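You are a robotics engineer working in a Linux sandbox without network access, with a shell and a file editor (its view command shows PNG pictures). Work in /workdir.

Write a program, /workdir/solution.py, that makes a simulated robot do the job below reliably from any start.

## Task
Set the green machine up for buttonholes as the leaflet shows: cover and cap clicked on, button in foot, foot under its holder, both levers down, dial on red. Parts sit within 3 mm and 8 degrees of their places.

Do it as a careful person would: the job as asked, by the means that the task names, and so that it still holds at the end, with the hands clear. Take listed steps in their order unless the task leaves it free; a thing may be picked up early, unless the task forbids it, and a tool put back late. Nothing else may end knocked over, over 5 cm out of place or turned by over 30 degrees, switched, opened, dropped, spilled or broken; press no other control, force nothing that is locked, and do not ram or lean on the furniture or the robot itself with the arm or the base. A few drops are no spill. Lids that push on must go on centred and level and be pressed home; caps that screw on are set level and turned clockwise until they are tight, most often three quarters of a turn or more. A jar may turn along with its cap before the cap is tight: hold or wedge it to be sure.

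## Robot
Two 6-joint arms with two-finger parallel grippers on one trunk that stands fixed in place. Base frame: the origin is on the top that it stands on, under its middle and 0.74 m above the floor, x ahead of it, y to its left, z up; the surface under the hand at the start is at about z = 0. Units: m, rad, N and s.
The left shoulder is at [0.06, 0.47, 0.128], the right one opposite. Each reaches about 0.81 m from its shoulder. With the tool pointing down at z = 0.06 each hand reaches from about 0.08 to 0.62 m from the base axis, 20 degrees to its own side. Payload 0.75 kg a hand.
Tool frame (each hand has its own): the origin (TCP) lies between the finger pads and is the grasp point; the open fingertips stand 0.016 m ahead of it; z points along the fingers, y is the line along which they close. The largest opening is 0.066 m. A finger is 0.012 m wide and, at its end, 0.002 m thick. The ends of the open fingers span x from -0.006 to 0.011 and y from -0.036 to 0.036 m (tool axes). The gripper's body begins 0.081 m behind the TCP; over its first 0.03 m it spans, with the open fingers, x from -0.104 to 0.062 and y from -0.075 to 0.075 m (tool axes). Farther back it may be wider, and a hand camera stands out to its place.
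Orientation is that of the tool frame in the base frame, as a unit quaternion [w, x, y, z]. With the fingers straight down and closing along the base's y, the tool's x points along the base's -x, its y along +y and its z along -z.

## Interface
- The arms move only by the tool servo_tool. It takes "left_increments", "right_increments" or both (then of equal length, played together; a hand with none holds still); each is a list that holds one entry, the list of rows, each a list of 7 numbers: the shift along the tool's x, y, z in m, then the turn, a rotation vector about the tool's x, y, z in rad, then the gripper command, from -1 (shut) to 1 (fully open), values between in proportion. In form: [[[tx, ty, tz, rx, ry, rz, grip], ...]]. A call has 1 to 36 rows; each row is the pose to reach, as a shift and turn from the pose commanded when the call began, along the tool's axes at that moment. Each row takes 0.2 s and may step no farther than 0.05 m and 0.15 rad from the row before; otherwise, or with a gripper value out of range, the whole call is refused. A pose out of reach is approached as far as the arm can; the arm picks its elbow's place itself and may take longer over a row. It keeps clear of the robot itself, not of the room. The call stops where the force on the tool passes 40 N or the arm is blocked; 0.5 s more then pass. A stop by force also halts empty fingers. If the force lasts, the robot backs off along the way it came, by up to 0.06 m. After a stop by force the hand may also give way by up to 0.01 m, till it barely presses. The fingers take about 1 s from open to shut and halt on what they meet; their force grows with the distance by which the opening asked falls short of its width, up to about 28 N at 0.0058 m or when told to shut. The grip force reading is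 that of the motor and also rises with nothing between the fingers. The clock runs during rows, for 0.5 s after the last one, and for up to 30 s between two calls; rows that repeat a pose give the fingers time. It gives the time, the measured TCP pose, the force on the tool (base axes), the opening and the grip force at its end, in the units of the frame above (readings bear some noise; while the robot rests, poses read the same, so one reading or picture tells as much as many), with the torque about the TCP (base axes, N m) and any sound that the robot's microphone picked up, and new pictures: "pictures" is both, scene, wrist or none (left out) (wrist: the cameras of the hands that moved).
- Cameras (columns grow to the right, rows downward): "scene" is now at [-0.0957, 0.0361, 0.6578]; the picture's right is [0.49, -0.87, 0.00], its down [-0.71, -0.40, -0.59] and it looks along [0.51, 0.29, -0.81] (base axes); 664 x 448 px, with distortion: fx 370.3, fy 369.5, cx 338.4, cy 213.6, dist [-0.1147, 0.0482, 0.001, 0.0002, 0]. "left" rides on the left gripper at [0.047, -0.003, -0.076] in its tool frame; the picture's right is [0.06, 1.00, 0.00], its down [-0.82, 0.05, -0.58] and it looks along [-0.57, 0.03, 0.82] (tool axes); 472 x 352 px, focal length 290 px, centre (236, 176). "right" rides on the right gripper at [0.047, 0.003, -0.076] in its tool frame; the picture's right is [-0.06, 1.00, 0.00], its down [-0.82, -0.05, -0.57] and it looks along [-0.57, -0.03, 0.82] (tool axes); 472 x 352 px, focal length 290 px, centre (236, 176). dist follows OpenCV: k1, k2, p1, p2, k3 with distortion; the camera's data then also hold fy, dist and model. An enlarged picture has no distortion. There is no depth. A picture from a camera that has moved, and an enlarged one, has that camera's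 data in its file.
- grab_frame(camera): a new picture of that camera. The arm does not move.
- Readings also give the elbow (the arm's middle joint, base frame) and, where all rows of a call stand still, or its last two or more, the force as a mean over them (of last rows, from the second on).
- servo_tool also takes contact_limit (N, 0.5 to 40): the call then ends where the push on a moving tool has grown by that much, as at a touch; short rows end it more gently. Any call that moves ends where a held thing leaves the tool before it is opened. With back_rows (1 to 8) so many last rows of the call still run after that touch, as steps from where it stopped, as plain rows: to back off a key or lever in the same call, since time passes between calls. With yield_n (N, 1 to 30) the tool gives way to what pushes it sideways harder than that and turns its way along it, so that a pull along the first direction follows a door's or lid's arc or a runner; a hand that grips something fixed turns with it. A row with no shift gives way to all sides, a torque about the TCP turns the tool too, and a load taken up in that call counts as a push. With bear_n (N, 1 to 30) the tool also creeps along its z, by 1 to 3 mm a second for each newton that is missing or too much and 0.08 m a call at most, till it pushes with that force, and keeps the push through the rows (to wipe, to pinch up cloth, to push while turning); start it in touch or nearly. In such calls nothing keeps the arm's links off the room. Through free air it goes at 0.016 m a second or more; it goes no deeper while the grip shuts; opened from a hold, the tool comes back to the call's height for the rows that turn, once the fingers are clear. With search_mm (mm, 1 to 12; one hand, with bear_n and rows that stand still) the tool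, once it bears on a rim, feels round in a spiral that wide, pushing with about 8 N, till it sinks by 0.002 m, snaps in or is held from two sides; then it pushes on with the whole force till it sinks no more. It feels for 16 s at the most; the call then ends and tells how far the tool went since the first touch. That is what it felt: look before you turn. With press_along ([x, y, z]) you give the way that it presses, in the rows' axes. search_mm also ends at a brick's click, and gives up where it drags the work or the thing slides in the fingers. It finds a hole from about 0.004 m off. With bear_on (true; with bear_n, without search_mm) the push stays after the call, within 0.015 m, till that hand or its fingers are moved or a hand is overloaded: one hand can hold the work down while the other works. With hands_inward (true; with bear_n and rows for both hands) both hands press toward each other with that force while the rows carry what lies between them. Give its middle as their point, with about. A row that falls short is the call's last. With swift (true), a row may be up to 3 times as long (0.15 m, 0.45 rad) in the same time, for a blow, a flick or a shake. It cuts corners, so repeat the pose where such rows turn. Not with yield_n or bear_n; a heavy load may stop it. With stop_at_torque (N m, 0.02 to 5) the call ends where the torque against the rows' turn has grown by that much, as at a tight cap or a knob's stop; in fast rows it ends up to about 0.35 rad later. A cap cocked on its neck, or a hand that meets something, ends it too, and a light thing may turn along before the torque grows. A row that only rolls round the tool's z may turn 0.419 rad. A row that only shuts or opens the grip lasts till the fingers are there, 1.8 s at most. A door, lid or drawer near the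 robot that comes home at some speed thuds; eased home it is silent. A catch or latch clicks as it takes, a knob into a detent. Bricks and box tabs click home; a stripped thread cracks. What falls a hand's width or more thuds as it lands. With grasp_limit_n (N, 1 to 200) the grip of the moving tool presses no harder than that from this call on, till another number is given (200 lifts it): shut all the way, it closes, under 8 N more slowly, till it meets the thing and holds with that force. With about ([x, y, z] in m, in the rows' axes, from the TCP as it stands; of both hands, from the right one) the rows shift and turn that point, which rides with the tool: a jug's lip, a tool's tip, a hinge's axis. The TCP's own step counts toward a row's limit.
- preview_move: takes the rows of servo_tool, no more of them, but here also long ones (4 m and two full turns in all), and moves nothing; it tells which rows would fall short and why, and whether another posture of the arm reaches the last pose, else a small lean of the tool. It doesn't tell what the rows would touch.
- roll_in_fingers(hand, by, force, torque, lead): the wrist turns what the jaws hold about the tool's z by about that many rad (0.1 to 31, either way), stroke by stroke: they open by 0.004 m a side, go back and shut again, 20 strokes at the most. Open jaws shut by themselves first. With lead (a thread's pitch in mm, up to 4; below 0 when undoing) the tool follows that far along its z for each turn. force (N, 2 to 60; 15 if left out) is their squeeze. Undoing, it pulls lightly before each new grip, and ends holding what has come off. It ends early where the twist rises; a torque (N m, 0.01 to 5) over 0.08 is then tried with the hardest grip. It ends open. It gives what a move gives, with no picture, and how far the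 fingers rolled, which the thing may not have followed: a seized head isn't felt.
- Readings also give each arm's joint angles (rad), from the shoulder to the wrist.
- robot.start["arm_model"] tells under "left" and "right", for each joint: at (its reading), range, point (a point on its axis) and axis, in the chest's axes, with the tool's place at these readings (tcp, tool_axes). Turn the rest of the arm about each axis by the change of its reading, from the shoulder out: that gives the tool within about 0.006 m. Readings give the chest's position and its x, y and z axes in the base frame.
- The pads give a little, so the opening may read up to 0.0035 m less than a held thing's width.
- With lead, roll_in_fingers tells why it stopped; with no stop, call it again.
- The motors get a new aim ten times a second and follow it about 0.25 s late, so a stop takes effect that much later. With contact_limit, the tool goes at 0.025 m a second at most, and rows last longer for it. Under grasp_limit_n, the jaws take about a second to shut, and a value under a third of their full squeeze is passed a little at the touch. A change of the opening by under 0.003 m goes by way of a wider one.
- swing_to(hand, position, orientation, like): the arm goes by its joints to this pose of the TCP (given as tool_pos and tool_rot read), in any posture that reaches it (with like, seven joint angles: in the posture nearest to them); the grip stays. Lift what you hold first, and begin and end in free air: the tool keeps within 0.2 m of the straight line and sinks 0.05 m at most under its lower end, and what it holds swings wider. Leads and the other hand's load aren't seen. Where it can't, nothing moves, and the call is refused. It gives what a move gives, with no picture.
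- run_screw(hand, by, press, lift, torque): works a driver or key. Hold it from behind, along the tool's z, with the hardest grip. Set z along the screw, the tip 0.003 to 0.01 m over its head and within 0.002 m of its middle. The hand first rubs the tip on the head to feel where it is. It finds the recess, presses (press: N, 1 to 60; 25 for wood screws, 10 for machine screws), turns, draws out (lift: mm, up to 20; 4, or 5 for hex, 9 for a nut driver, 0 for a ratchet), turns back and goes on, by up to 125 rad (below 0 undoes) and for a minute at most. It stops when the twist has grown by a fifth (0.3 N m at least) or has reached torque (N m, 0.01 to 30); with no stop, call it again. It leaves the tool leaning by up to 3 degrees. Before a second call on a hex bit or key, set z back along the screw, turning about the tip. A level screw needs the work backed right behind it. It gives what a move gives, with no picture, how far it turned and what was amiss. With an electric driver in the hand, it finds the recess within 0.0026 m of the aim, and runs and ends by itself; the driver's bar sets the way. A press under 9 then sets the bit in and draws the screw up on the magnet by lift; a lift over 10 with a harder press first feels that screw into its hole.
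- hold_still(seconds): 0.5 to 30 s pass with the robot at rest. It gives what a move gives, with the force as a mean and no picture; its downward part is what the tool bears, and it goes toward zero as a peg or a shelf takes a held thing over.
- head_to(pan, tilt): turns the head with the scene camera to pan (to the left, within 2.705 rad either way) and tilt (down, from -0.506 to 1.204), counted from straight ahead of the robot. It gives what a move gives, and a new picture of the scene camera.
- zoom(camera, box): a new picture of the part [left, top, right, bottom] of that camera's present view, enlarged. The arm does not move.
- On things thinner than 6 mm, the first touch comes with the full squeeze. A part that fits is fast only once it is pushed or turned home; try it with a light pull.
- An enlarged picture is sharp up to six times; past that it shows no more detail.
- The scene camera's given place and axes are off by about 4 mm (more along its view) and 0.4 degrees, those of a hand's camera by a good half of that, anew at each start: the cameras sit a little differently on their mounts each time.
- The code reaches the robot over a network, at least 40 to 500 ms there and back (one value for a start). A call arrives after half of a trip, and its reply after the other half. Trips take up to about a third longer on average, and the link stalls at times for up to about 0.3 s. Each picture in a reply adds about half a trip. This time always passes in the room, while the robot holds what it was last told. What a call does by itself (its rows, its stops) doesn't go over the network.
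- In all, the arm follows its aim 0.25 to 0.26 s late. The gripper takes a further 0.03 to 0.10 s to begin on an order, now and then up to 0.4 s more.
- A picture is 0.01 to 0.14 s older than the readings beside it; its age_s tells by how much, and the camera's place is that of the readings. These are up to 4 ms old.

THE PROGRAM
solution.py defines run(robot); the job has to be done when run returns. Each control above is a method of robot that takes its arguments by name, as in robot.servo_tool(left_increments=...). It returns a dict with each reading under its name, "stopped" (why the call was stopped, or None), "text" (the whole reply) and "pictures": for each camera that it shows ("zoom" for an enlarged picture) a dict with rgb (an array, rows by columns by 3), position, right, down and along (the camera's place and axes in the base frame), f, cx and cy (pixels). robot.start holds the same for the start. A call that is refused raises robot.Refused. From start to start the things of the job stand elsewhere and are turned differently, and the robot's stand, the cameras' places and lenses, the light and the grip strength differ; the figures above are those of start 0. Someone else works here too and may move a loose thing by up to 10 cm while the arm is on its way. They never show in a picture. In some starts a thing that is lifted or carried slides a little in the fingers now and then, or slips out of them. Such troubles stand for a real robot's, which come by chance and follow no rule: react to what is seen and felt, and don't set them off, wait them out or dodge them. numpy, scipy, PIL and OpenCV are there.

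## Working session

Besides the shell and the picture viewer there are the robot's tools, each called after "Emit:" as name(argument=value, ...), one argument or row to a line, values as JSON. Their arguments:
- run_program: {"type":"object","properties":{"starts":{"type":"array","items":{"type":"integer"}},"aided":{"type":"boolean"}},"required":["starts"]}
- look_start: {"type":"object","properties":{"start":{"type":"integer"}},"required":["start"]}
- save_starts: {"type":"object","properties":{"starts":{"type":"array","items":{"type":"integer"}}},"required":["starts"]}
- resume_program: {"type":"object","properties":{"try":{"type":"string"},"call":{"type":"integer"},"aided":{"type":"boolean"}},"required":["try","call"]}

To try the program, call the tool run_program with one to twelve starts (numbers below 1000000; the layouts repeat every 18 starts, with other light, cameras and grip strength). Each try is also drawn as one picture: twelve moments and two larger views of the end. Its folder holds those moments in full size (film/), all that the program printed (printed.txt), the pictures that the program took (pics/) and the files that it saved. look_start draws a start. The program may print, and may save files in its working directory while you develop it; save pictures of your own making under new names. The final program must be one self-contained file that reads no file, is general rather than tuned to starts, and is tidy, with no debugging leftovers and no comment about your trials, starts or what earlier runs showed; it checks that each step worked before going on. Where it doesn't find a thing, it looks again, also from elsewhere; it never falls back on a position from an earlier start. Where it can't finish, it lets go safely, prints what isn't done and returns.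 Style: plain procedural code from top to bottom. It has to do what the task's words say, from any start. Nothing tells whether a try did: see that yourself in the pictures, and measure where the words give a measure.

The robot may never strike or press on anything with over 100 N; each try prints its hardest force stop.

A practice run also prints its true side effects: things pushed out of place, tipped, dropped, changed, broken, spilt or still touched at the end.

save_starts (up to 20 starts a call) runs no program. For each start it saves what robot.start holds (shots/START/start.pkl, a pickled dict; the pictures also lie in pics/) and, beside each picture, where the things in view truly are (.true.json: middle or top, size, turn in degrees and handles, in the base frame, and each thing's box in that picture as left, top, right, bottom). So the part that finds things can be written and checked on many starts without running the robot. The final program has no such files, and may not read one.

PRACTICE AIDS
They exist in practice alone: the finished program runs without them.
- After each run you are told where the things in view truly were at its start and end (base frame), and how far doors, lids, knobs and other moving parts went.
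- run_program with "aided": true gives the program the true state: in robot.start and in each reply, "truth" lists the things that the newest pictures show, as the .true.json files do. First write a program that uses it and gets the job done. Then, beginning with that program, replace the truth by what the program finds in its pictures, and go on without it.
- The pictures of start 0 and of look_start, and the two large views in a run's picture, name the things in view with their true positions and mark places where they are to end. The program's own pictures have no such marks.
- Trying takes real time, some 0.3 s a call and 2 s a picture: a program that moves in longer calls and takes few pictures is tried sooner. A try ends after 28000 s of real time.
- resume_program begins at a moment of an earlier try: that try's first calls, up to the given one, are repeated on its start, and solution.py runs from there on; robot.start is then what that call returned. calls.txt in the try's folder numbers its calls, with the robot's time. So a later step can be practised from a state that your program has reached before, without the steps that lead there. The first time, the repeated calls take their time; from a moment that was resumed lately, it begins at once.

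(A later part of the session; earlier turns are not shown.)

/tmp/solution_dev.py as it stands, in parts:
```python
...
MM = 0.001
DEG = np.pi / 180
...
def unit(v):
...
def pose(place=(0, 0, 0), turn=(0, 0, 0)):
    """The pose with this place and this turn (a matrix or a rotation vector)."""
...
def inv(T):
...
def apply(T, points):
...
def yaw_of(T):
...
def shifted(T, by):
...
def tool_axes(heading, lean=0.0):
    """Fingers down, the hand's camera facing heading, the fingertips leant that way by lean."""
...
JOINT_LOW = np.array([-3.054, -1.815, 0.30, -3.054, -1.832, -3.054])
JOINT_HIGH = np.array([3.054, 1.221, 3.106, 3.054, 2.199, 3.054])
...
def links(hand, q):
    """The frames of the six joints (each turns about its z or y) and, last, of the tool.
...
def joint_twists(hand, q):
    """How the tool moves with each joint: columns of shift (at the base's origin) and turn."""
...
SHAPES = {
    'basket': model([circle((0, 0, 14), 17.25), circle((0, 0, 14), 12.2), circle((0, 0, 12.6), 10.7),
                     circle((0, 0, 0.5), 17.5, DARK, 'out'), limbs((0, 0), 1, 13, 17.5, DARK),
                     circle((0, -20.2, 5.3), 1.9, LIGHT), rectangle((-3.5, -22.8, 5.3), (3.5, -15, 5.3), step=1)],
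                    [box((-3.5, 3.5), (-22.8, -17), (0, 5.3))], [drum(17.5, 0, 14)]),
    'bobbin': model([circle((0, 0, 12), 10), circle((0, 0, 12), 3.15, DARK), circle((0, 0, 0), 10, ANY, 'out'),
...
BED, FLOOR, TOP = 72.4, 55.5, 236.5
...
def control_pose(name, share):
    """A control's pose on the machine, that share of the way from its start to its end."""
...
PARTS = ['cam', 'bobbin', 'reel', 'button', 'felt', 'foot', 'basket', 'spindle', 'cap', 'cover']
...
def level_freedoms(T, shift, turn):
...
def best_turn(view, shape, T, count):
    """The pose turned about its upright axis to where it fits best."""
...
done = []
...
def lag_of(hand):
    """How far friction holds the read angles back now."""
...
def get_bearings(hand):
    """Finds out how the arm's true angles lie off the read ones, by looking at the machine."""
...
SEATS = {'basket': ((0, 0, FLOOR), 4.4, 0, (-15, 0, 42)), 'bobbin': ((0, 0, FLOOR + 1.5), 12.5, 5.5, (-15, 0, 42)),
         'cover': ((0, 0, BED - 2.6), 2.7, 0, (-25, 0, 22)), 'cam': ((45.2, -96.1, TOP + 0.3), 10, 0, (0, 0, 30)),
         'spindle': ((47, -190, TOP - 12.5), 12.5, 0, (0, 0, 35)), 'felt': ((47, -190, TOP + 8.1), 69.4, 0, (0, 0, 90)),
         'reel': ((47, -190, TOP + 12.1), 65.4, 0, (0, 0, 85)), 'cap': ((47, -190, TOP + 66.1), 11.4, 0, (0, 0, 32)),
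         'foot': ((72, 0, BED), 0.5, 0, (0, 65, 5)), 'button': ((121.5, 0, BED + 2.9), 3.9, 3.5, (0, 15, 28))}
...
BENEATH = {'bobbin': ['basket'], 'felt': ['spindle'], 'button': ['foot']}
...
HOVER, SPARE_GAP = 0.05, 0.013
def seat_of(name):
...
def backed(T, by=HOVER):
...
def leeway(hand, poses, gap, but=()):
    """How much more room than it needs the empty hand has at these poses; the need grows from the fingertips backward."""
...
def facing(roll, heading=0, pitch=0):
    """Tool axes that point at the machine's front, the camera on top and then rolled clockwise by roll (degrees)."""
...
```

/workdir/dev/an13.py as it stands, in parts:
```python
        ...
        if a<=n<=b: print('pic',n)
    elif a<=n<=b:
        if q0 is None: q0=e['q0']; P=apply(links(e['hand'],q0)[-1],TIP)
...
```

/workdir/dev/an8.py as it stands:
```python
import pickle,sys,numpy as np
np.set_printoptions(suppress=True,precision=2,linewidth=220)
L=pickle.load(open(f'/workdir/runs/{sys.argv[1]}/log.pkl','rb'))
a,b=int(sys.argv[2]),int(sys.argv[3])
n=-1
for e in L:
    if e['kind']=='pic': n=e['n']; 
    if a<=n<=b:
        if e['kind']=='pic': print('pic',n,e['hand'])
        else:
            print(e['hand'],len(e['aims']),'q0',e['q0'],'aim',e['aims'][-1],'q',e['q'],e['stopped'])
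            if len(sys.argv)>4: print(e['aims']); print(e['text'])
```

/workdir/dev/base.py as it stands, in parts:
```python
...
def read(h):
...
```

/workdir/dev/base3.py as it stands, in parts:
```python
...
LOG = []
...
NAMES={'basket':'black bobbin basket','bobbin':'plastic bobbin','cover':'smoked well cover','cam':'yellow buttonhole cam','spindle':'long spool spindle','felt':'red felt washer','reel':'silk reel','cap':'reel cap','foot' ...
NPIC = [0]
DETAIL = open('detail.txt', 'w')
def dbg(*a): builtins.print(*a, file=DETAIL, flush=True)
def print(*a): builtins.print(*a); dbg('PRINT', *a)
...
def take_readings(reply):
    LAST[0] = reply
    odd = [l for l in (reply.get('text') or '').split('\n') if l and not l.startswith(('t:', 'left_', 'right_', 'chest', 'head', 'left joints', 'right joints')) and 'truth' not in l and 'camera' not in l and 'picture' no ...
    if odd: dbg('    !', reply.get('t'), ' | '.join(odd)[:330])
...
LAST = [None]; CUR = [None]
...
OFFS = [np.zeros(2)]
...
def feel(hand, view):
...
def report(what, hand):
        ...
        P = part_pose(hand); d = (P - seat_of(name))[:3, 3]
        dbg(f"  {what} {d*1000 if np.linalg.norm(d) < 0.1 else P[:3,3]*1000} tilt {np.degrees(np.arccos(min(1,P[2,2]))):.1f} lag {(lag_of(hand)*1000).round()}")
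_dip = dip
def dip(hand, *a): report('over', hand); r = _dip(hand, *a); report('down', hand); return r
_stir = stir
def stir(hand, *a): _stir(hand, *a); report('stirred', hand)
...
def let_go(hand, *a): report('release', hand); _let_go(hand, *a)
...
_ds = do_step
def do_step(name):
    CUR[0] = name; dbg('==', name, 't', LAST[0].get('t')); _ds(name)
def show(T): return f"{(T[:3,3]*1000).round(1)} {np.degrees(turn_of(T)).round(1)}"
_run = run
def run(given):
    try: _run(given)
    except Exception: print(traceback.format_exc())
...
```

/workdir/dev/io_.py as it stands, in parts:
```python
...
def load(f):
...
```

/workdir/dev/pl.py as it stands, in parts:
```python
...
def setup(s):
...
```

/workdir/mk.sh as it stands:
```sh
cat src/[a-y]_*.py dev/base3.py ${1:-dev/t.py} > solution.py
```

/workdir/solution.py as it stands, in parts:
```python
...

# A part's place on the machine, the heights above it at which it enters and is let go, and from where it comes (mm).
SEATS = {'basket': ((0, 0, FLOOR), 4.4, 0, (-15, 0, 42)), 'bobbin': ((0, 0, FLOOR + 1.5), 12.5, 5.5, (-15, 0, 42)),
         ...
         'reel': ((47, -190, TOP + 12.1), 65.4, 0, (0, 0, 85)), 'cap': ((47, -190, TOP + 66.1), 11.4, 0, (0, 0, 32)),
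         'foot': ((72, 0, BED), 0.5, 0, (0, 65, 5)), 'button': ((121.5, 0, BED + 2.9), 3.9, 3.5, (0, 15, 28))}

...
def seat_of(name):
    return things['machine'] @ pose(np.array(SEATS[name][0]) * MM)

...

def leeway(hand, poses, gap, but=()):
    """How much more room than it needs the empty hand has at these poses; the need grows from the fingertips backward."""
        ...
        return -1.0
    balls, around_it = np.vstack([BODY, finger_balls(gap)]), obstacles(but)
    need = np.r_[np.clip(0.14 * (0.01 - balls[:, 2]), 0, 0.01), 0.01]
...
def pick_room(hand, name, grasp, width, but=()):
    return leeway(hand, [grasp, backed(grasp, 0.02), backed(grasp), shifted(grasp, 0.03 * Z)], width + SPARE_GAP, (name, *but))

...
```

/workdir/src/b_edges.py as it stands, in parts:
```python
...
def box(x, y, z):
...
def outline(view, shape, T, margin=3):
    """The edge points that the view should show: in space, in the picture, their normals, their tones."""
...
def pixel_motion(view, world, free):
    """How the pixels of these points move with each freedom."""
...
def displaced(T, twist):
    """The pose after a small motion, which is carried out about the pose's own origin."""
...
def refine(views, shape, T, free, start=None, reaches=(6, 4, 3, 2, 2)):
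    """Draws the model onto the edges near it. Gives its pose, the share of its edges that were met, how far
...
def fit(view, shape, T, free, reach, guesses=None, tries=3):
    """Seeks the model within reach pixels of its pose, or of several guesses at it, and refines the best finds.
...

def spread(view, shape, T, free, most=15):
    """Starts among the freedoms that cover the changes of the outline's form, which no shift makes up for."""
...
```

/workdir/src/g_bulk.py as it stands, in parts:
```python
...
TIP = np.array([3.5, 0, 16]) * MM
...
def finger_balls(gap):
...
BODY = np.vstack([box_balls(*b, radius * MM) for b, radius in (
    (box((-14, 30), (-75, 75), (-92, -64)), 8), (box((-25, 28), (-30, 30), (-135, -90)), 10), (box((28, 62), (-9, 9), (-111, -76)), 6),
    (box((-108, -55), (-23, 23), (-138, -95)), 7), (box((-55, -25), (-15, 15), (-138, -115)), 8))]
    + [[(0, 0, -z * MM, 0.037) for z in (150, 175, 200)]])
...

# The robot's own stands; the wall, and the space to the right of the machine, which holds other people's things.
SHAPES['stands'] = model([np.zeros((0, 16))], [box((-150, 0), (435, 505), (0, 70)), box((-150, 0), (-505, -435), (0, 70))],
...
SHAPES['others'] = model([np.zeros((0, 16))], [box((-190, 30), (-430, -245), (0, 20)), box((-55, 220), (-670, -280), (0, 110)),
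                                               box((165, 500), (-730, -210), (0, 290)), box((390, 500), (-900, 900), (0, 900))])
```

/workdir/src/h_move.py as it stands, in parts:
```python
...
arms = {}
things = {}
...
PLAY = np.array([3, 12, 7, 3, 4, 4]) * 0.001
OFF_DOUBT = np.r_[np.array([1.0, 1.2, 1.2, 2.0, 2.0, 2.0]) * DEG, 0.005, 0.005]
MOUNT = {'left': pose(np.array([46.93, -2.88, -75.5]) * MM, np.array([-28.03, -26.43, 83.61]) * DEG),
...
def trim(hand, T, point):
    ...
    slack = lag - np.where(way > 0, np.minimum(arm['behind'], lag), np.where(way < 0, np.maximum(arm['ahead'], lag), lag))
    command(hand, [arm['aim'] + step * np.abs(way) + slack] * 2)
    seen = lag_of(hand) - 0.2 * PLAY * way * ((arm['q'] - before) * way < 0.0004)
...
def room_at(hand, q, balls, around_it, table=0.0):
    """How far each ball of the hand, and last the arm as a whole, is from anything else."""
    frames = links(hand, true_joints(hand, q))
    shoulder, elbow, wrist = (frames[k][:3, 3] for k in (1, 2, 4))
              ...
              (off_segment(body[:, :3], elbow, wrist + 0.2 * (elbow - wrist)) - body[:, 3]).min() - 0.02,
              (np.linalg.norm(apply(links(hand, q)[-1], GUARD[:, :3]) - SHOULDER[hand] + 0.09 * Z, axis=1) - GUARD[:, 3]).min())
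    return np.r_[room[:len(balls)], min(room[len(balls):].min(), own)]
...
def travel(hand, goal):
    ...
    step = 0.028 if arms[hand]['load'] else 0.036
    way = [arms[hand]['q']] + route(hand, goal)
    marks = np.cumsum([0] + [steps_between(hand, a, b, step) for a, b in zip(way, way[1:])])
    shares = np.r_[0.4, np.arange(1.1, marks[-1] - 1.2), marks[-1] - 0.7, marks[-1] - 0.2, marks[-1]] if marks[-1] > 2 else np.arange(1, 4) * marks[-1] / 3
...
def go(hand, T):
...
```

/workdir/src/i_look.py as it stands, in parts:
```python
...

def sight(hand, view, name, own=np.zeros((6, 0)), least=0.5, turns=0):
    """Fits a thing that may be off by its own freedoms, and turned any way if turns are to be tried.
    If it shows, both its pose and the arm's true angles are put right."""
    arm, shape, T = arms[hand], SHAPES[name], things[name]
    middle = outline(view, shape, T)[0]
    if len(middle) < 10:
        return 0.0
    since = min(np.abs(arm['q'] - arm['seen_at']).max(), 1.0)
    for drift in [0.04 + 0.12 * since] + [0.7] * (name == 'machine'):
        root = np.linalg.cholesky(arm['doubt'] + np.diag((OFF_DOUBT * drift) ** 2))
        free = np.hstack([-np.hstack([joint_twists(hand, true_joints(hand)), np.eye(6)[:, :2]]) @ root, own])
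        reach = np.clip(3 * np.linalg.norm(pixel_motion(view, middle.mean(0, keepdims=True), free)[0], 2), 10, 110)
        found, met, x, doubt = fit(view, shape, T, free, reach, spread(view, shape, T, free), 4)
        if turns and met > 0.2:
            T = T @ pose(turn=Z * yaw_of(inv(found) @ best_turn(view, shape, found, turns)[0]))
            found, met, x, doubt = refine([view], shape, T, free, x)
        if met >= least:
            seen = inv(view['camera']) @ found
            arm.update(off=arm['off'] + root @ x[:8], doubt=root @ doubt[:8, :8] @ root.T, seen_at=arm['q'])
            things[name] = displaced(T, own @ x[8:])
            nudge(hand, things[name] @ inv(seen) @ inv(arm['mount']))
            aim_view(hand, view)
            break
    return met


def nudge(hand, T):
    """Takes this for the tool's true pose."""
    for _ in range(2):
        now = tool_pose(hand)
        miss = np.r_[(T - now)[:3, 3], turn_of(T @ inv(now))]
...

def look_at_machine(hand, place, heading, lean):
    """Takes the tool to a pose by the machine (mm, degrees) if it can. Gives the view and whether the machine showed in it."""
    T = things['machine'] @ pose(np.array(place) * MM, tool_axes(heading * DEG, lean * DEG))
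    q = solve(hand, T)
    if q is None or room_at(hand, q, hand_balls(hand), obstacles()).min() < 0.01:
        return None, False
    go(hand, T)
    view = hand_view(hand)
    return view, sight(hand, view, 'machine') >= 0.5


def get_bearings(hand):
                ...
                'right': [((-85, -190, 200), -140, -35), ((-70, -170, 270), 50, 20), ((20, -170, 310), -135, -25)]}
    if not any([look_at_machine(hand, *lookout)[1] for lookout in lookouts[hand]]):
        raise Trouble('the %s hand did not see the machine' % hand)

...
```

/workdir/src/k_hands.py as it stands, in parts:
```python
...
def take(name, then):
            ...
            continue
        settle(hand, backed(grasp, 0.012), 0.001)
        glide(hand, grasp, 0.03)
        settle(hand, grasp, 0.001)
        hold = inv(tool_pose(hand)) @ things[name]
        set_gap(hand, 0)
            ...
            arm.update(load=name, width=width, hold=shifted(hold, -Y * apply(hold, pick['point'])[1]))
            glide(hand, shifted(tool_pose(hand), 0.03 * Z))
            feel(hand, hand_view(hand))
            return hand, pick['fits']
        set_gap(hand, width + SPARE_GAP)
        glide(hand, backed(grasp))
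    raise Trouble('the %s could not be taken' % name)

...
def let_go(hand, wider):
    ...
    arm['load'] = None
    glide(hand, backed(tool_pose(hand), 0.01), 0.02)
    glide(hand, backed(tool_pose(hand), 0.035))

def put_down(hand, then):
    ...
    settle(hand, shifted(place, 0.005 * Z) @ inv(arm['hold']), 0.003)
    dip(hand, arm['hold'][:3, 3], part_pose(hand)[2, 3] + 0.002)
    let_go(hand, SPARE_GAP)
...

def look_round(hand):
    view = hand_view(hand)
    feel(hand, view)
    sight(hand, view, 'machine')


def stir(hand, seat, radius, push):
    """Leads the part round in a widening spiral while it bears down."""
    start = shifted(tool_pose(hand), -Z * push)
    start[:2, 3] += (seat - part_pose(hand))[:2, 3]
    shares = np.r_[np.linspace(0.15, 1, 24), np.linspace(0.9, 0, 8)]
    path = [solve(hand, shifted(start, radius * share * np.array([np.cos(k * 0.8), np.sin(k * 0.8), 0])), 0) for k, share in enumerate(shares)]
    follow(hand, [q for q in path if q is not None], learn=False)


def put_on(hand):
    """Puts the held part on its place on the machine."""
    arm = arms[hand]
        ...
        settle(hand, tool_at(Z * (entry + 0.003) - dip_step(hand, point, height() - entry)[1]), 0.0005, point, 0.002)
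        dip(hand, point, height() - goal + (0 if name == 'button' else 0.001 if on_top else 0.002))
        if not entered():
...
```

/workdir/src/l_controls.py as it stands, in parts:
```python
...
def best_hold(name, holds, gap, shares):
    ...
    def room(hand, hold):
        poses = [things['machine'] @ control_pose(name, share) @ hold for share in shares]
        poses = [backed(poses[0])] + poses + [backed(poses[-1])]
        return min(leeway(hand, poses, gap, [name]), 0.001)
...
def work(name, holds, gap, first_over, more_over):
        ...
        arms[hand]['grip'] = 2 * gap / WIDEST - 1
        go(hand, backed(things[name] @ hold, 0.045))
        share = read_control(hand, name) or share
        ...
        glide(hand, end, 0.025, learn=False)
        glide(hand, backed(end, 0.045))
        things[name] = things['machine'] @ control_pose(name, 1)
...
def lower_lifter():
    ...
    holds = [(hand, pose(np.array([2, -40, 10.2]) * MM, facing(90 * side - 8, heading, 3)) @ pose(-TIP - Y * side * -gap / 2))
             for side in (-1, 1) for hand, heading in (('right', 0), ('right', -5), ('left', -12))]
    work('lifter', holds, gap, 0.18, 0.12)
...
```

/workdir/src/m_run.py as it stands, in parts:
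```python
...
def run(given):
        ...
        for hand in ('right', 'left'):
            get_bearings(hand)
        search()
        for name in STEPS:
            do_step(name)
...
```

View /workdir/pics/m.png

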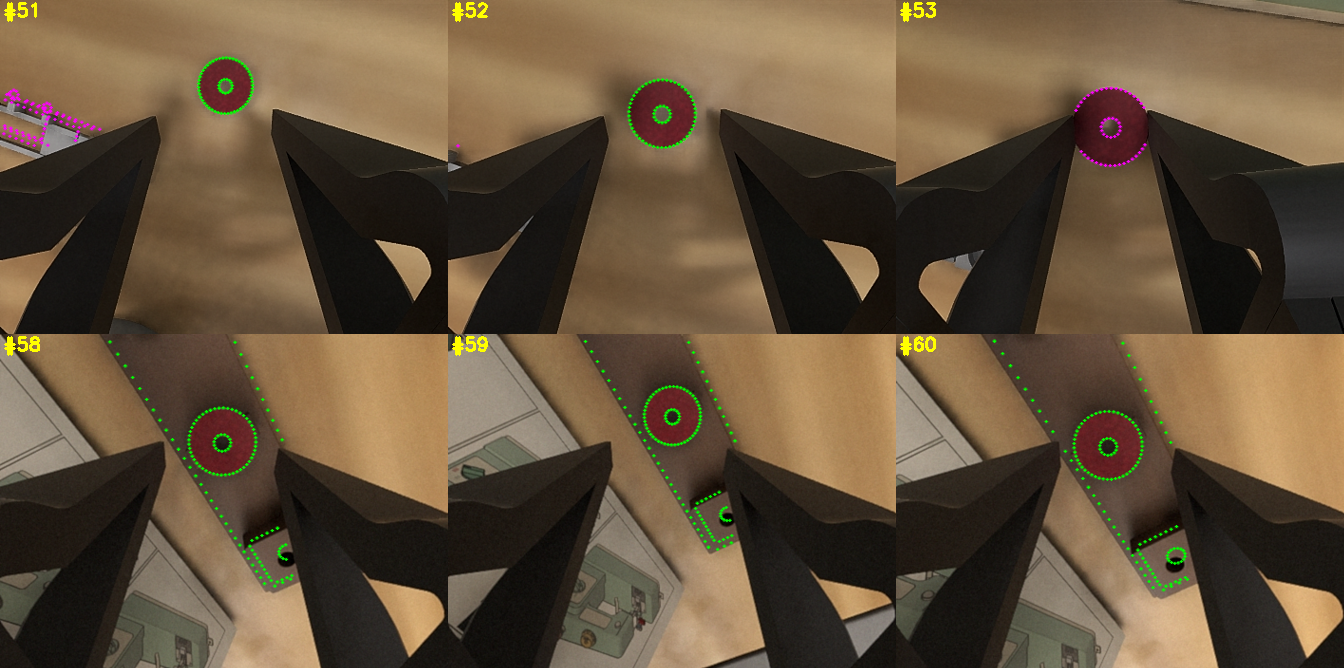

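```bash
cd /workdir && cat > dev/ed.py <<'EOF'
def sub(f, old, new, count=1):
    p='/workdir/src/'+f if '/' not in f else f; s=open(p).read()
    assert s.count(old)>=1, (f, old[:60])
    assert count!=1 or s.count(old)==1, (f, 'many', old[:60])
    open(p,'w').write(s.replace(old,new))
def func(f, name, new):
    import re
    p='/workdir/src/'+f if '/' not in f else f; s=open(p).read()
    m=re.search(r'^def %s\(.*?(?=^\S|\Z)'%name, s[s.index('def %s('%name):].replace('def %s('%name,'def %s('%name,1), re.S|re.M)
    a=s.index('\ndef %s('%name)+1; m=re.search(r'\n+(?=\S)|\n*\Z', s[a:]); b=a+m.start()
    open(p,'w').write(s[:a]+new.strip('\n')+s[b:])
EOF
cp -r src /tmp/src_019 && cd dev && python - <<'EOF'
from ed import *
sub('g_bulk.py',"# The robot's own stands; the wall, and the space","# The robot's own stands; the walls, and the space")
sub('g_bulk.py',"box((165, 500), (-730, -210), (0, 290)), box((390, 500), (-900, 900), (0, 900))])",
 "box((165, 500), (-730, -210), (0, 290)), box((390, 500), (-900, 900), (0, 900)),\n                                               box((-900, 500), (-900, -735), (0, 900))])")
sub('h_move.py',"np.array([1.0, 1.2, 1.2, 2.0, 2.0, 2.0])","np.array([1.2, 1.1, 1.1, 2.8, 2.2, 2.4])")
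sub('h_move.py',"""              (np.linalg.norm(apply(links(hand, q)[-1], GUARD""","""              (wrist - shoulder) @ frames[0][:3, 0] - 0.055,
              (np.linalg.norm(apply(links(hand, q)[-1], GUARD""")
sub('h_move.py','''    """How far each ball of the hand, and last the arm as a whole, is from anything else."""''','''    """How far each ball of the hand, and last the arm as a whole, is from anything else.
    The wrist also has to keep off the line above the shoulder, where the arm would change its posture."""''')
sub('h_move.py',"command(hand, [arm['aim'] + step * np.abs(way) + slack] * 2)","command(hand, [arm['aim'] + step * np.abs(way) + slack] * 4)")
func('h_move.py','dip','''
def dip(hand, depth, point=TIP):
    """Lowers or raises the tool a little with one joint, which keeps its line best."""
    step, count = dip_step(hand, point, depth)[0], int(abs(depth) / 0.002) + 1
    return follow(hand, [arms[hand]['q'] + step * (k + 1) / count for k in range(count)], learn=False)


def come_down(hand, T, above, within, point=TIP):
    """Brings the tool exactly over a pose that may be in touch with something, and from there down to it."""
    settle(hand, shifted(T, above * Z - dip_step(hand, point, above)[1]), within, point)
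    dip(hand, apply(tool_pose(hand) - T, point)[2], point)
    for _ in range(2):
        if (rest := apply(tool_pose(hand) - T, point)[2]) > 0.0007:
            command(hand, [arms[hand]['aim'] + dip_step(hand, point, min(rest, 0.002))[0]] * 2)
''')
func('h_move.py','route','''
def route(hand, goal, margin, effort):
    """Waypoints of joint angles that lead to the goal clear of everything; None if so many random tries find none."""
    start, balls, around_it = arms[hand]['q'], hand_balls(hand), obstacles()
    ends = [(links(hand, q)[-1], room_at(hand, q, balls, around_it).min()) for q in (start, goal)]

    def free(a, b):
        count = steps_between(hand, a, b, 0.015)
        for k in sorted(range(1, count + 1), key=lambda k: -(k & -k)):
            q = a + (b - a) * k / count
            T = links(hand, q)[-1]
            need = min([margin] + [room - 0.002 + 0.12 * np.dot(gap_between(T, end), (1, 0.15)) for end, room in ends])
            if room_at(hand, q, balls, around_it).min() < need:
                return False
        return True

    def retreats(end):
        T, ways = links(hand, true_joints(hand, end))[-1], [[end]]
        for direction in (Z, -T[:3, 2], unit(Z - T[:3, 2])):
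            way = [end]
            for far in (0.03, 0.06, 0.1, 0.15, 0.21):
                q = solve(hand, shifted(T, far * direction))
                if q is None or np.abs(q - way[-1]).max() > 0.8 or not free(way[-1], q):
                    break
                way = way + [q]
                ways.append(way)
        drawn_in = np.r_[end[0], PARKED[1:5], end[5]]
        return ways + [way + [drawn_in] for way in sorted(ways, key=len)[-2:] if free(way[-1], drawn_in)]

    def shortened(way):
        short = []
        while len(way) > 1:
            way = way[next((i for i in range(len(way) - 1, 1, -1) if free(way[0], way[i])), 1):]
            short.append(way[0])
        return short

    if free(start, goal):
        return [goal]
    trees, chance = [retreats(start), retreats(goal)], np.random.default_rng(0)
    for out, back in sorted(((a, b) for a in trees[0] for b in trees[1]), key=lambda pair: len(pair[0] + pair[1]))[1:]:
        if free(out[-1], back[-1]):
            return shortened(out + back[::-1])
    low, high = np.minimum(start, goal), np.maximum(start, goal)
    for k in range(effort):
        wide = 0.3 + k / 600
        q = chance.uniform(np.maximum(low - wide, np.maximum(JOINT_LOW + 0.05, [-9, -9, 0.5, -2.7, 0.3, -9])), np.minimum(high + wide, JOINT_HIGH - 0.05))
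        mine, other = (min(tree, key=lambda way: np.abs(way[-1] - q).sum()) for tree in (trees[k % 2], trees[1 - k % 2]))
        q = mine[-1] + (q - mine[-1]) * min(1, chance.choice([0.15, 0.4, 1.0]) / np.abs(q - mine[-1]).max())
        if free(mine[-1], q):
            trees[k % 2].append(mine + [q])
            if free(q, other[-1]):
                return shortened((mine + [q] + other[::-1])[::-1 if k % 2 else 1])
    return None
''')
sub('h_move.py',"""    way = [arms[hand]['q']] + route(hand, goal)
""","""    way = route(hand, goal, 0.022, 300) or route(hand, goal, 0.012, 600) or route(hand, goal, 0.006, 1500)
    if way is None:
        raise Trouble('no free way for the %s arm' % hand)
    way = [arms[hand]['q']] + way
""")
sub('b_edges.py',"def spread(view, shape, T, free, most=15):","def spread(view, shape, T, free, most):")
func('i_look.py','sight','''
def sight(hand, view, name, own=np.zeros((6, 0)), least=0.5, turns=0):
    """Fits a thing that may be off by its own freedoms, and turned any way if turns are to be tried.
    If it shows, both its pose and the arm's true angles are put right. Gives how well it fits."""
    arm, shape = arms[hand], SHAPES[name]
    middle = outline(view, shape, things[name])[0]
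    if len(middle) < 10:
        return 0.0

    def tried(drift, most):
        T, root = things[name], np.linalg.cholesky(arm['doubt'] + np.diag((OFF_DOUBT * drift) ** 2))
        free = np.hstack([-np.hstack([joint_twists(hand, true_joints(hand)), np.eye(6)[:, :2]]) @ root, own])
        reach = np.clip(3 * np.linalg.norm(pixel_motion(view, middle.mean(0, keepdims=True), free)[0], 2), 10, 110)
        found, met, x, doubt = fit(view, shape, T, free, reach, spread(view, shape, T, free, most), 4 + most // 30)
        if turns and met > 0.2:
            T = T @ pose(turn=Z * yaw_of(inv(found) @ best_turn(view, shape, found, turns)[0]))
            found, met, x, doubt = refine([view], shape, T, free, x)
        return met, found, displaced(T, own @ x[8:]), root @ x[:8], root @ doubt[:8, :8] @ root.T

    best = tried(0.04 + 0.12 * min(np.abs(arm['q'] - arm['seen_at']).max(), 1.0), 40)
    if best[0] < 0.62 and (wide := tried(0.6, 180))[0] > max(best[0] + 0.1, 0.58):
        best = wide
    met, found, T, change, doubt = best
    if met >= least:
        arm.update(off=arm['off'] + change, doubt=doubt, seen_at=arm['q'])
        things[name] = T
        nudge(hand, T @ inv(found) @ view['camera'] @ inv(arm['mount']))
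        aim_view(hand, view)
    return met
''')
func('i_look.py','look_at_machine','''
def look_at_machine(hand, place, heading, lean):
    """Takes the tool to a pose by the machine (mm, degrees) if it can. Gives the view and whether the machine showed in it."""
    T = things['machine'] @ pose(np.array(place) * MM, tool_axes(heading * DEG, lean * DEG))
    q = solve(hand, T)
    if q is None or room_at(hand, q, hand_balls(hand), obstacles()).min() < 0.01:
        return None, False
    go(hand, T)
    view = hand_view(hand)
    return view, sight(hand, view, 'machine', least=0.6) >= 0.6
''')
sub('i_look.py',"""    if not any([look_at_machine(hand, *lookout)[1] for lookout in lookouts[hand]]):
        raise Trouble('the %s hand did not see the machine' % hand)""","""    seen = set()
    for lookout in lookouts[hand] * 2:
        if len(seen) < 2 and lookout not in seen and look_at_machine(hand, *lookout)[1]:
            seen.add(lookout)
    if not seen:
        raise Trouble('the %s hand did not see the machine' % hand)""")
sub('j_plan.py',"def leeway(hand, poses, gap, but=()):","def leeway(hand, poses, gaps, but=()):")
sub('j_plan.py',"np.vstack([BODY, finger_balls(gap)]), obstacles(but)","np.vstack([BODY, *map(finger_balls, np.atleast_1d(gaps))]), obstacles(but)")
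sub('j_plan.py',"width + SPARE_GAP, (name, *but))","(width, width + SPARE_GAP), (name, *but))")
sub('j_plan.py',"'foot': ((72, 0, BED), 0.5, 0, (0, 65, 5)), 'button': ((121.5, 0, BED + 2.9), 3.9, 3.5, (0, 15, 28))}","'foot': ((73, 0, BED), 0.5, 0, (0, 65, 5)), 'button': ((49.5, 0, 2.9), 3.9, 3.5, (0, 15, 28))}")
sub('j_plan.py',"# A part's place on the machine, the heights","# A part's place on the machine (the button's on the foot), the heights")
sub('j_plan.py',"return things['machine'] @ pose(np.array(SEATS[name][0]) * MM)","return things['foot' if name == 'button' else 'machine'] @ pose(np.array(SEATS[name][0]) * MM)")
sub('k_hands.py',"""        settle(hand, backed(grasp, 0.012), 0.001)
        glide(hand, grasp, 0.03)
        settle(hand, grasp, 0.001)
""","""        settle(hand, backed(grasp, 0.013), 0.0015)
        glide(hand, shifted(grasp, 0.004 * Z), 0.03)
        come_down(hand, grasp, 0.004, 0.001)
""")
sub('k_hands.py',"""            glide(hand, shifted(tool_pose(hand), 0.03 * Z))
""","""            dip(hand, -0.005)
            glide(hand, shifted(grasp, 0.03 * Z))
""")
sub('k_hands.py',"""        set_gap(hand, width + SPARE_GAP)
        glide(hand, backed(grasp))""","""        set_gap(hand, width + SPARE_GAP)
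        dip(hand, -0.005)
        glide(hand, backed(grasp))""")
sub('k_hands.py',"""    glide(hand, backed(tool_pose(hand), 0.01), 0.02)
    glide(hand, backed(tool_pose(hand), 0.035))""","""    dip(hand, -0.007)
    glide(hand, backed(tool_pose(hand), 0.038), 0.035)""")
sub('k_hands.py',"dip(hand, arm['hold'][:3, 3], part_pose(hand)[2, 3] + 0.002)","dip(hand, part_pose(hand)[2, 3] + 0.002, arm['hold'][:3, 3])")
sub('k_hands.py',"dip(hand, point, height() - goal + (0 if name == 'button' else 0.001 if on_top else 0.002))","dip(hand, height() - goal + (0.001 if on_top else 0.002), point)")
EOF
grep -n "button\|foot" ../src/k_hands.py
```

```text
14:        if sight(hand, view, name, own, 0.5, 72 if name in ('basket', 'cam', 'bobbin', 'button') else 0) >= 0.5:
180:        return name in ('foot', 'button') or height() < entry - min(0.003, entry / 2)
186:    if name == 'foot':
```

```bash
cd /workdir/dev && python - <<'EOF'
from ed import *
func('k_hands.py','look_round','''
def look_round(hand):
    view = hand_view(hand)
    feel(hand, view)
    sight(hand, view, 'machine')
    if arms[hand]['load'] == 'button':
        sight(hand, view, 'foot', level_freedoms(things['foot'], 0.0008, 0.015))


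def tool_at(hand, seat, by):
    """The tool's pose that holds the part so far off its seat."""
    return shifted(seat, by) @ inv(arms[hand]['hold'])


def off_seat(hand, seat):
    return (part_pose(hand) - seat)[:3, 3]
''')
func('k_hands.py','put_on','''
def insert(hand, seat, entry, release, away):
    """Leads the held part into its hole or onto its pin, and down to where it is let go."""
    name = arms[hand]['load']
    goal, deep = max(release, entry - 0.005), entry - min(0.003, entry / 2)
    glide(hand, tool_at(hand, seat, Z * max(entry + 0.009, 0.022 if name == 'basket' else 0)))
    for _ in range(4):
        glide(hand, tool_at(hand, seat, Z * (entry + 0.003)), 0.025)
        look_round(hand)
        point = arms[hand]['hold'][:3, 3]
        drift = dip_step(hand, point, off_seat(hand, seat)[2] - entry)[1]
        settle(hand, tool_at(hand, seat, Z * (entry + 0.003) - drift), 0.0005, point, 0.002)
        dip(hand, off_seat(hand, seat)[2] - goal + 0.002, point)
        if off_seat(hand, seat)[2] > deep:
            stir(hand, seat, 0.003, 0.005)
        if off_seat(hand, seat)[2] < deep:
            break
        dip(hand, -0.005, point)
        glide(hand, tool_at(hand, seat, Z * (entry + 0.008)), 0.025)
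    else:
        glide(hand, tool_at(hand, seat, away))
        raise Trouble('the %s did not go on' % name)
    if goal > release:
        for level in np.arange(release + 0.005, goal - 0.008, 0.02)[::-1]:
            glide(hand, tool_at(hand, seat, Z * level), 0.03, False)
        glide(hand, tool_at(hand, seat, Z * (release - 0.003)), 0.03, False)


def lay(hand, seat, release, away):
    """Brings the held part just over its place, as exactly as the camera can tell."""
    name = arms[hand]['load']
    if name == 'foot':
        settle(hand, tool_at(hand, seat, away * (1, 1, 0) + 0.004 * Z), 0.002)
    for k in range(6):
        seat[:3, 3] = seat_of(name)[:3, 3]
        point = arms[hand]['hold'][:3, 3]
        if k == 0:
            glide(hand, tool_at(hand, seat, Z * (release + 0.003)), 0.025)
        elif k == 1:
            come_down(hand, tool_at(hand, seat, Z * release), 0.0025, 0.0005, point)
        elif np.hypot(*off_seat(hand, seat)[:2]) > (0.001 if name == 'foot' else 0.0006):
            settle(hand, tool_at(hand, seat, Z * release), 0.0004, point, 0.003)
        else:
            break
        look_round(hand)


def put_on(hand):
    """Puts the held part on its place on the machine."""
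    arm = arms[hand]
    name, seat = arm['load'], seat_for(hand)
    entry, release, away = (np.array(value) * MM for value in SEATS[name][1:])
    away, on_top = things['machine'][:3, :3] @ away, seat[2, 3] > 0.2
    toward = unit(tool_at(hand, seat, 0)[:3, 2] * (1, 1, 0))
    go(hand, tool_at(hand, seat, away - toward * on_top * (0.055 if name == 'cam' else 0.04)))
    look_round(hand)
    poses = [tool_at(hand, seat, by) for by in (Z * release, Z * entry, away)]
    if leeway(hand, poses, arm['width'], [name] + BENEATH.get(name, [])) < -0.011:
        raise Trouble('the %s lies askew in the fingers' % name)
    if name in ('foot', 'button'):
        lay(hand, seat, release, away)
    else:
        insert(hand, seat, entry, release, away)
    let_go(hand, SPARE_GAP if on_top else 0.005)
    things[name] = seat
''')
sub('j_plan.py',"'foot': ((73, 0, BED), 0.5, 0, (0, 65, 5)), 'button': ((49.5, 0, 2.9), 3.9, 3.5, (0, 15, 28))}","'foot': ((73, 0, BED), 0.5, 0.8, (0, 65, 5)), 'button': ((49.5, 0, 2.9), 3.9, 4.5, (0, 15, 28))}")
sub('k_hands.py',"""    sight(hand, view, 'machine')
    found, met = fit(view, SHAPES[name], seat,""","""    sight(hand, view, 'machine')
    if name == 'button':
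        sight(hand, view, 'foot', level_freedoms(things['foot'], 0.0015, 0.03))
        seat[:3, 3] = seat_of(name)[:3, 3]
    found, met = fit(view, SHAPES[name], seat,""")
f='/workdir/dev/base3.py'
sub(f,"and 'camera' not in l and 'picture' not in l]","and 'camera' not in l and 'picture' not in l and ' taken' not in l[-8:] and l not in SAID]\n    SAID.update(l for l in odd if 'so far' in l)")
sub(f,"NPIC = [0]","NPIC = [0]; SAID = set(); CALLS = [0]")
sub(f,"def dip(hand, *a): report('over', hand); r = _dip(hand, *a); report('down', hand); return r",
"def dip(hand, depth, *a):\n    if depth > 0: report('over', hand)\n    r = _dip(hand, depth, *a)\n    if depth > 0: report('down', hand)\n    return r")
sub(f,"    CUR[0] = name; dbg('==', name, 't', LAST[0].get('t')); _ds(name)",
"""    CUR[0] = name; dbg('==', name, 'call', CALLS[0])
    LOG.append(dict(kind='step', name=name, call=CALLS[0], arms={h: dict(a) for h, a in arms.items()}, things=dict(things), done=list(done), machine=SHAPES['machine']['edges'], offs=OFFS[0]))
    _ds(name)
class Counting:
    def __init__(s, r): s.r = r
    def __getattr__(s, k):
        v = getattr(s.r, k)
        if k in ('start', 'Refused'): return v
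        def call(**kw): CALLS[0] += 1; return v(**kw)
        return call
def resume(given, run_dir, step):
    global robot
    robot = Counting(given)
    e = next(e for e in pickle.load(open(f'/workdir/runs/{run_dir}/log.pkl', 'rb')) if e['kind'] == 'step' and e['name'] == step)
    arms.update(e['arms']); things.update(e['things']); done[:] = e['done']; SHAPES['machine'] = {**SHAPES['machine'], 'edges': e['machine']}; OFFS[0] = e['offs']; CALLS[0] = e['call']
    take_readings(given.start)""")
sub(f,"    try: _run(given)","    try: _run(Counting(given))")
sub(f,"""f"  {what} {d*1000 if np.linalg.norm(d) < 0.1 else P[:3,3]*1000} tilt {np.degrees(np.arccos(min(1,P[2,2]))):.1f} lag {(lag_of(hand)*1000).round()}")""","""f"  {what} {d*1000 if np.linalg.norm(d) < 0.1 else P[:3,3]*1000} tilt {np.degrees(np.arccos(min(1,P[2,2]))):.1f}")""")
sub('/workdir/dev/an13.py',"elif a<=n<=b:","elif a<=n<=b and e['kind']=='cmd':")
sub('/workdir/dev/an8.py',"        else:\n","        elif e['kind']=='cmd':\n")
EOF
cd /workdir && sh mk.sh && mkdir -p /tmp/f && cd /tmp/f && (python /workdir/dev/fake.py 0 2>&1 | tail -5 & cd /workdir/dev; python pl.py 3 9 14 16 17; wait); grep -c . /tmp/f/detail.txt; grep -m3 taken /workdir/runs/019_start0/detail.txt
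```

```text
3 basket[2]l-12>(0.31,0.30,-90) bobbin[2]l-35 cover[3]l-35 cam[20]l-35 spindle[12]r-32 felt[12]l-12>(0.19,-0.03,0) reel[12]l-12>(0.19,-0.03,0) cap[12]r-25 foot[2]l-12*>(0.22,0.21,0) button[3]l-35 11s
9 basket[2]l-35 bobbin[1]l-35 cover[3]l-12*>(0.16,0.21,0) cam[20]l-35 spindle[12]r-25 felt[12]l-12>(0.19,-0.03,120) reel[12]r-25 cap[12]r-32 foot[2]l-25*>(0.22,0.21,0) button[2]l-35 7s
14 basket[2]l-12>(0.22,0.21,0) bobbin[2]l-35 cover[3]l-12>(0.22,0.21,0) cam[20]l-12>(0.22,0.21,-45) spindle[12]l-12>(0.19,-0.03,0) felt[12]l-12>(0.19,-0.03,0) reel[12]l-12>(0.19,-0.03,0) cap[12]l-38>(0.19,-0.03,-60) foot[2]l0>(0.22,0.21,0) button[10]l-35 17s
16 basket[2]l-12>(0.25,0.21,0) bobbin[2]l-35 cover[3]l-35 cam[15]l-42 spindle[12]l-12>(0.19,-0.09,90) felt[12]l0>(0.19,-0.09,0) reel[12]r-25 cap[12]r-25 foot[2]l-38*>(0.22,0.21,0) button[1]l-29 10s
17 basket[2]l-40 bobbin[2]l-35 cover[3]l0>(0.22,0.21,45) cam[20]l-12>(0.22,0.21,0) spindle[12]r-25 felt[12]l-12>(0.19,-0.03,120) reel[12]l-12>(0.19,-0.03,60) cap[12]l-12>(0.19,-0.03,30) foot[2]l-38*>(0.22,0.21,-90) button[12]l-35 13s
lifter: no room to work the lifter
lifter: no room to work the lifter
lifter: no room to work the lifter
Stopped: the step with the lifter kept failing. Not done: lifter, button, trip, dial.
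cpu 85.47233939170837 robot s 582.2
79
    ! None taken
    ! None taken
    ! None taken
```

```bash
cd /workdir/dev && sed -i "s/' taken' not in l\[-8:\]/l.strip() != 'taken'/" base3.py && head -3 /tmp/f/detail.txt | cut -c1-200; cat > t1.py <<'EOF'
from pl import *
import pl
for s in (0,5,16):
    setup(s)
    for n in PARTS[::-1]+['button']: things[n]=seat_of(n)
    for dx in (-.008,0,.008):
      M=things['machine']; things['machine']=things['others']=shifted(M,(dx,0,0))
      gap=.024; out=[]
      for side in (-1,1):
        for hand,heading in (('right',0),('right',-5),('left',-12)):
            hold=pose(np.array([2, -40, 10.2]) * MM, facing(90 * side - 8, heading, 3)) @ pose(-TIP - Y * side * -gap / 2)
            poses=[things['machine']@control_pose('lifter',sh)@hold for sh in np.linspace(0,1,5)]; poses=[backed(poses[0])]+poses+[backed(poses[-1])]
            qs=[solve(hand,T,.1) for T in poses]
            balls=np.vstack([BODY,finger_balls(gap)]); why=''
            if all(q is not None for q in qs):
                why=min((room_at(hand,q,balls,[(SHAPES[n],T)],-1).min().round(3),n,k) for n,T in things.items() if n!='lifter' for k,q in enumerate(qs))
            out.append(f"{hand[0]}{side}:{leeway(hand,poses,gap,['lifter'])*1000:.0f} {why and (float(why[0]),why[1],why[2])}")
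      print(s,dx,out); things['machine']=M
EOF
python t1.py
```

```text
machine [296.8  37.7   0. ] [ 0.   0.  -0.6] offs [ 7.  -5.6]
  find [('cam', [250.0, 117.0, 0.0]), ('bobbin', [290.0, 268.0, 0.0]), ('reel', [343.0, 496.0, 0.0]), ('button', [367.0, 303.0, 14.0]), ('felt', [356.0, 363.0, 14.0]), ('foot', [215.0, 335.0, 0.0]), (
== basket call 19
0 -0.008 ["r-1:-2 (0.001, 'machine', 1)", "r-1:-11 (-0.001, 'stands', 0)", "l-1:-17 (-0.007, 'stands', 0)", "r1:-5 (0.002, 'machine', 1)", "r1:-14 (-0.004, 'stands', 0)", 'l1:-1000 ']
0 0 ["r-1:0 (0.001, 'machine', 1)", "r-1:-4 (0.002, 'machine', 1)", "l-1:-9 (0.001, 'stands', 0)", "r1:-2 (0.002, 'machine', 1)", "r1:-6 (0.002, 'machine', 1)", 'l1:-1000 ']
0 0.008 ["r-1:0 (0.001, 'machine', 1)", "r-1:1 (0.002, 'machine', 1)", "l-1:-1 (0.002, 'machine', 1)", "r1:-2 (0.002, 'machine', 1)", "r1:1 (0.002, 'machine', 1)", 'l1:-1000 ']
5 -0.008 ["r-1:0 (0.001, 'machine', 1)", "r-1:1 (0.002, 'machine', 1)", "l-1:1 (0.002, 'machine', 1)", "r1:-2 (0.002, 'machine', 1)", "r1:1 (0.002, 'machine', 1)", 'l1:-1000 ']
5 0 ["r-1:0 (0.001, 'machine', 1)", "r-1:1 (0.002, 'machine', 1)", "l-1:1 (0.002, 'machine', 1)", "r1:-2 (0.002, 'machine', 1)", "r1:1 (0.002, 'machine', 1)", 'l1:-1000 ']
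5 0.008 ["r-1:0 (0.001, 'machine', 1)", "r-1:1 (0.002, 'machine', 1)", "l-1:1 (0.002, 'machine', 1)", "r1:-2 (0.002, 'machine', 1)", "r1:1 (0.002, 'machine', 1)", 'l1:-1000 ']
16 -0.008 ["r-1:0 (0.001, 'machine', 1)", "r-1:1 (0.002, 'machine', 1)", "l-1:1 (0.002, 'machine', 1)", "r1:-2 (0.002, 'machine', 1)", "r1:1 (0.002, 'machine', 1)", 'l1:-1000 ']
16 0 ["r-1:0 (0.001, 'machine', 1)", "r-1:1 (0.002, 'machine', 1)", "l-1:1 (0.002, 'machine', 1)", "r1:-2 (0.002, 'machine', 1)", "r1:1 (0.002, 'machine', 1)", 'l1:-1000 ']
16 0.008 ["r-1:0 (0.001, 'machine', 1)", "r-1:1 (0.002, 'machine', 1)", "l-1:1 (0.002, 'machine', 1)", "r1:-2 (0.002, 'machine', 1)", "r1:1 (0.002, 'machine', 1)", 'l1:-1000 ']
```

```bash
cd /workdir/dev && python - <<'EOF'
from ed import *
sub('l_controls.py',"poses = [backed(poses[0])] + poses + [backed(poses[-1])]","poses = [backed(poses[0], 0.04)] + poses + [backed(poses[-1], 0.04)]")
sub('l_controls.py',"go(hand, backed(things[name] @ hold, 0.045))","go(hand, backed(things[name] @ hold, 0.04))")
sub('l_controls.py',"glide(hand, backed(end, 0.045))","glide(hand, backed(end, 0.04))")
sub('l_controls.py',"for hand, heading in (('right', 0), ('right', -5), ('left', -12))]","for hand, heading in (('right', 0), ('right', -5), ('right', 4), ('left', -12))]")
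sub('m_run.py',"""            get_bearings(hand)
""","""            get_bearings(hand)
        things['stands'] = pose(np.r_[(arms['left']['off'] + arms['right']['off'])[6:] / 2, 0])
""")
EOF
cd /workdir && sh mk.sh && cd /tmp/f && python /workdir/dev/fake.py 0 2>&1 | tail -5
```

```text
cpu 95.60751795768738 robot s 703.2
```

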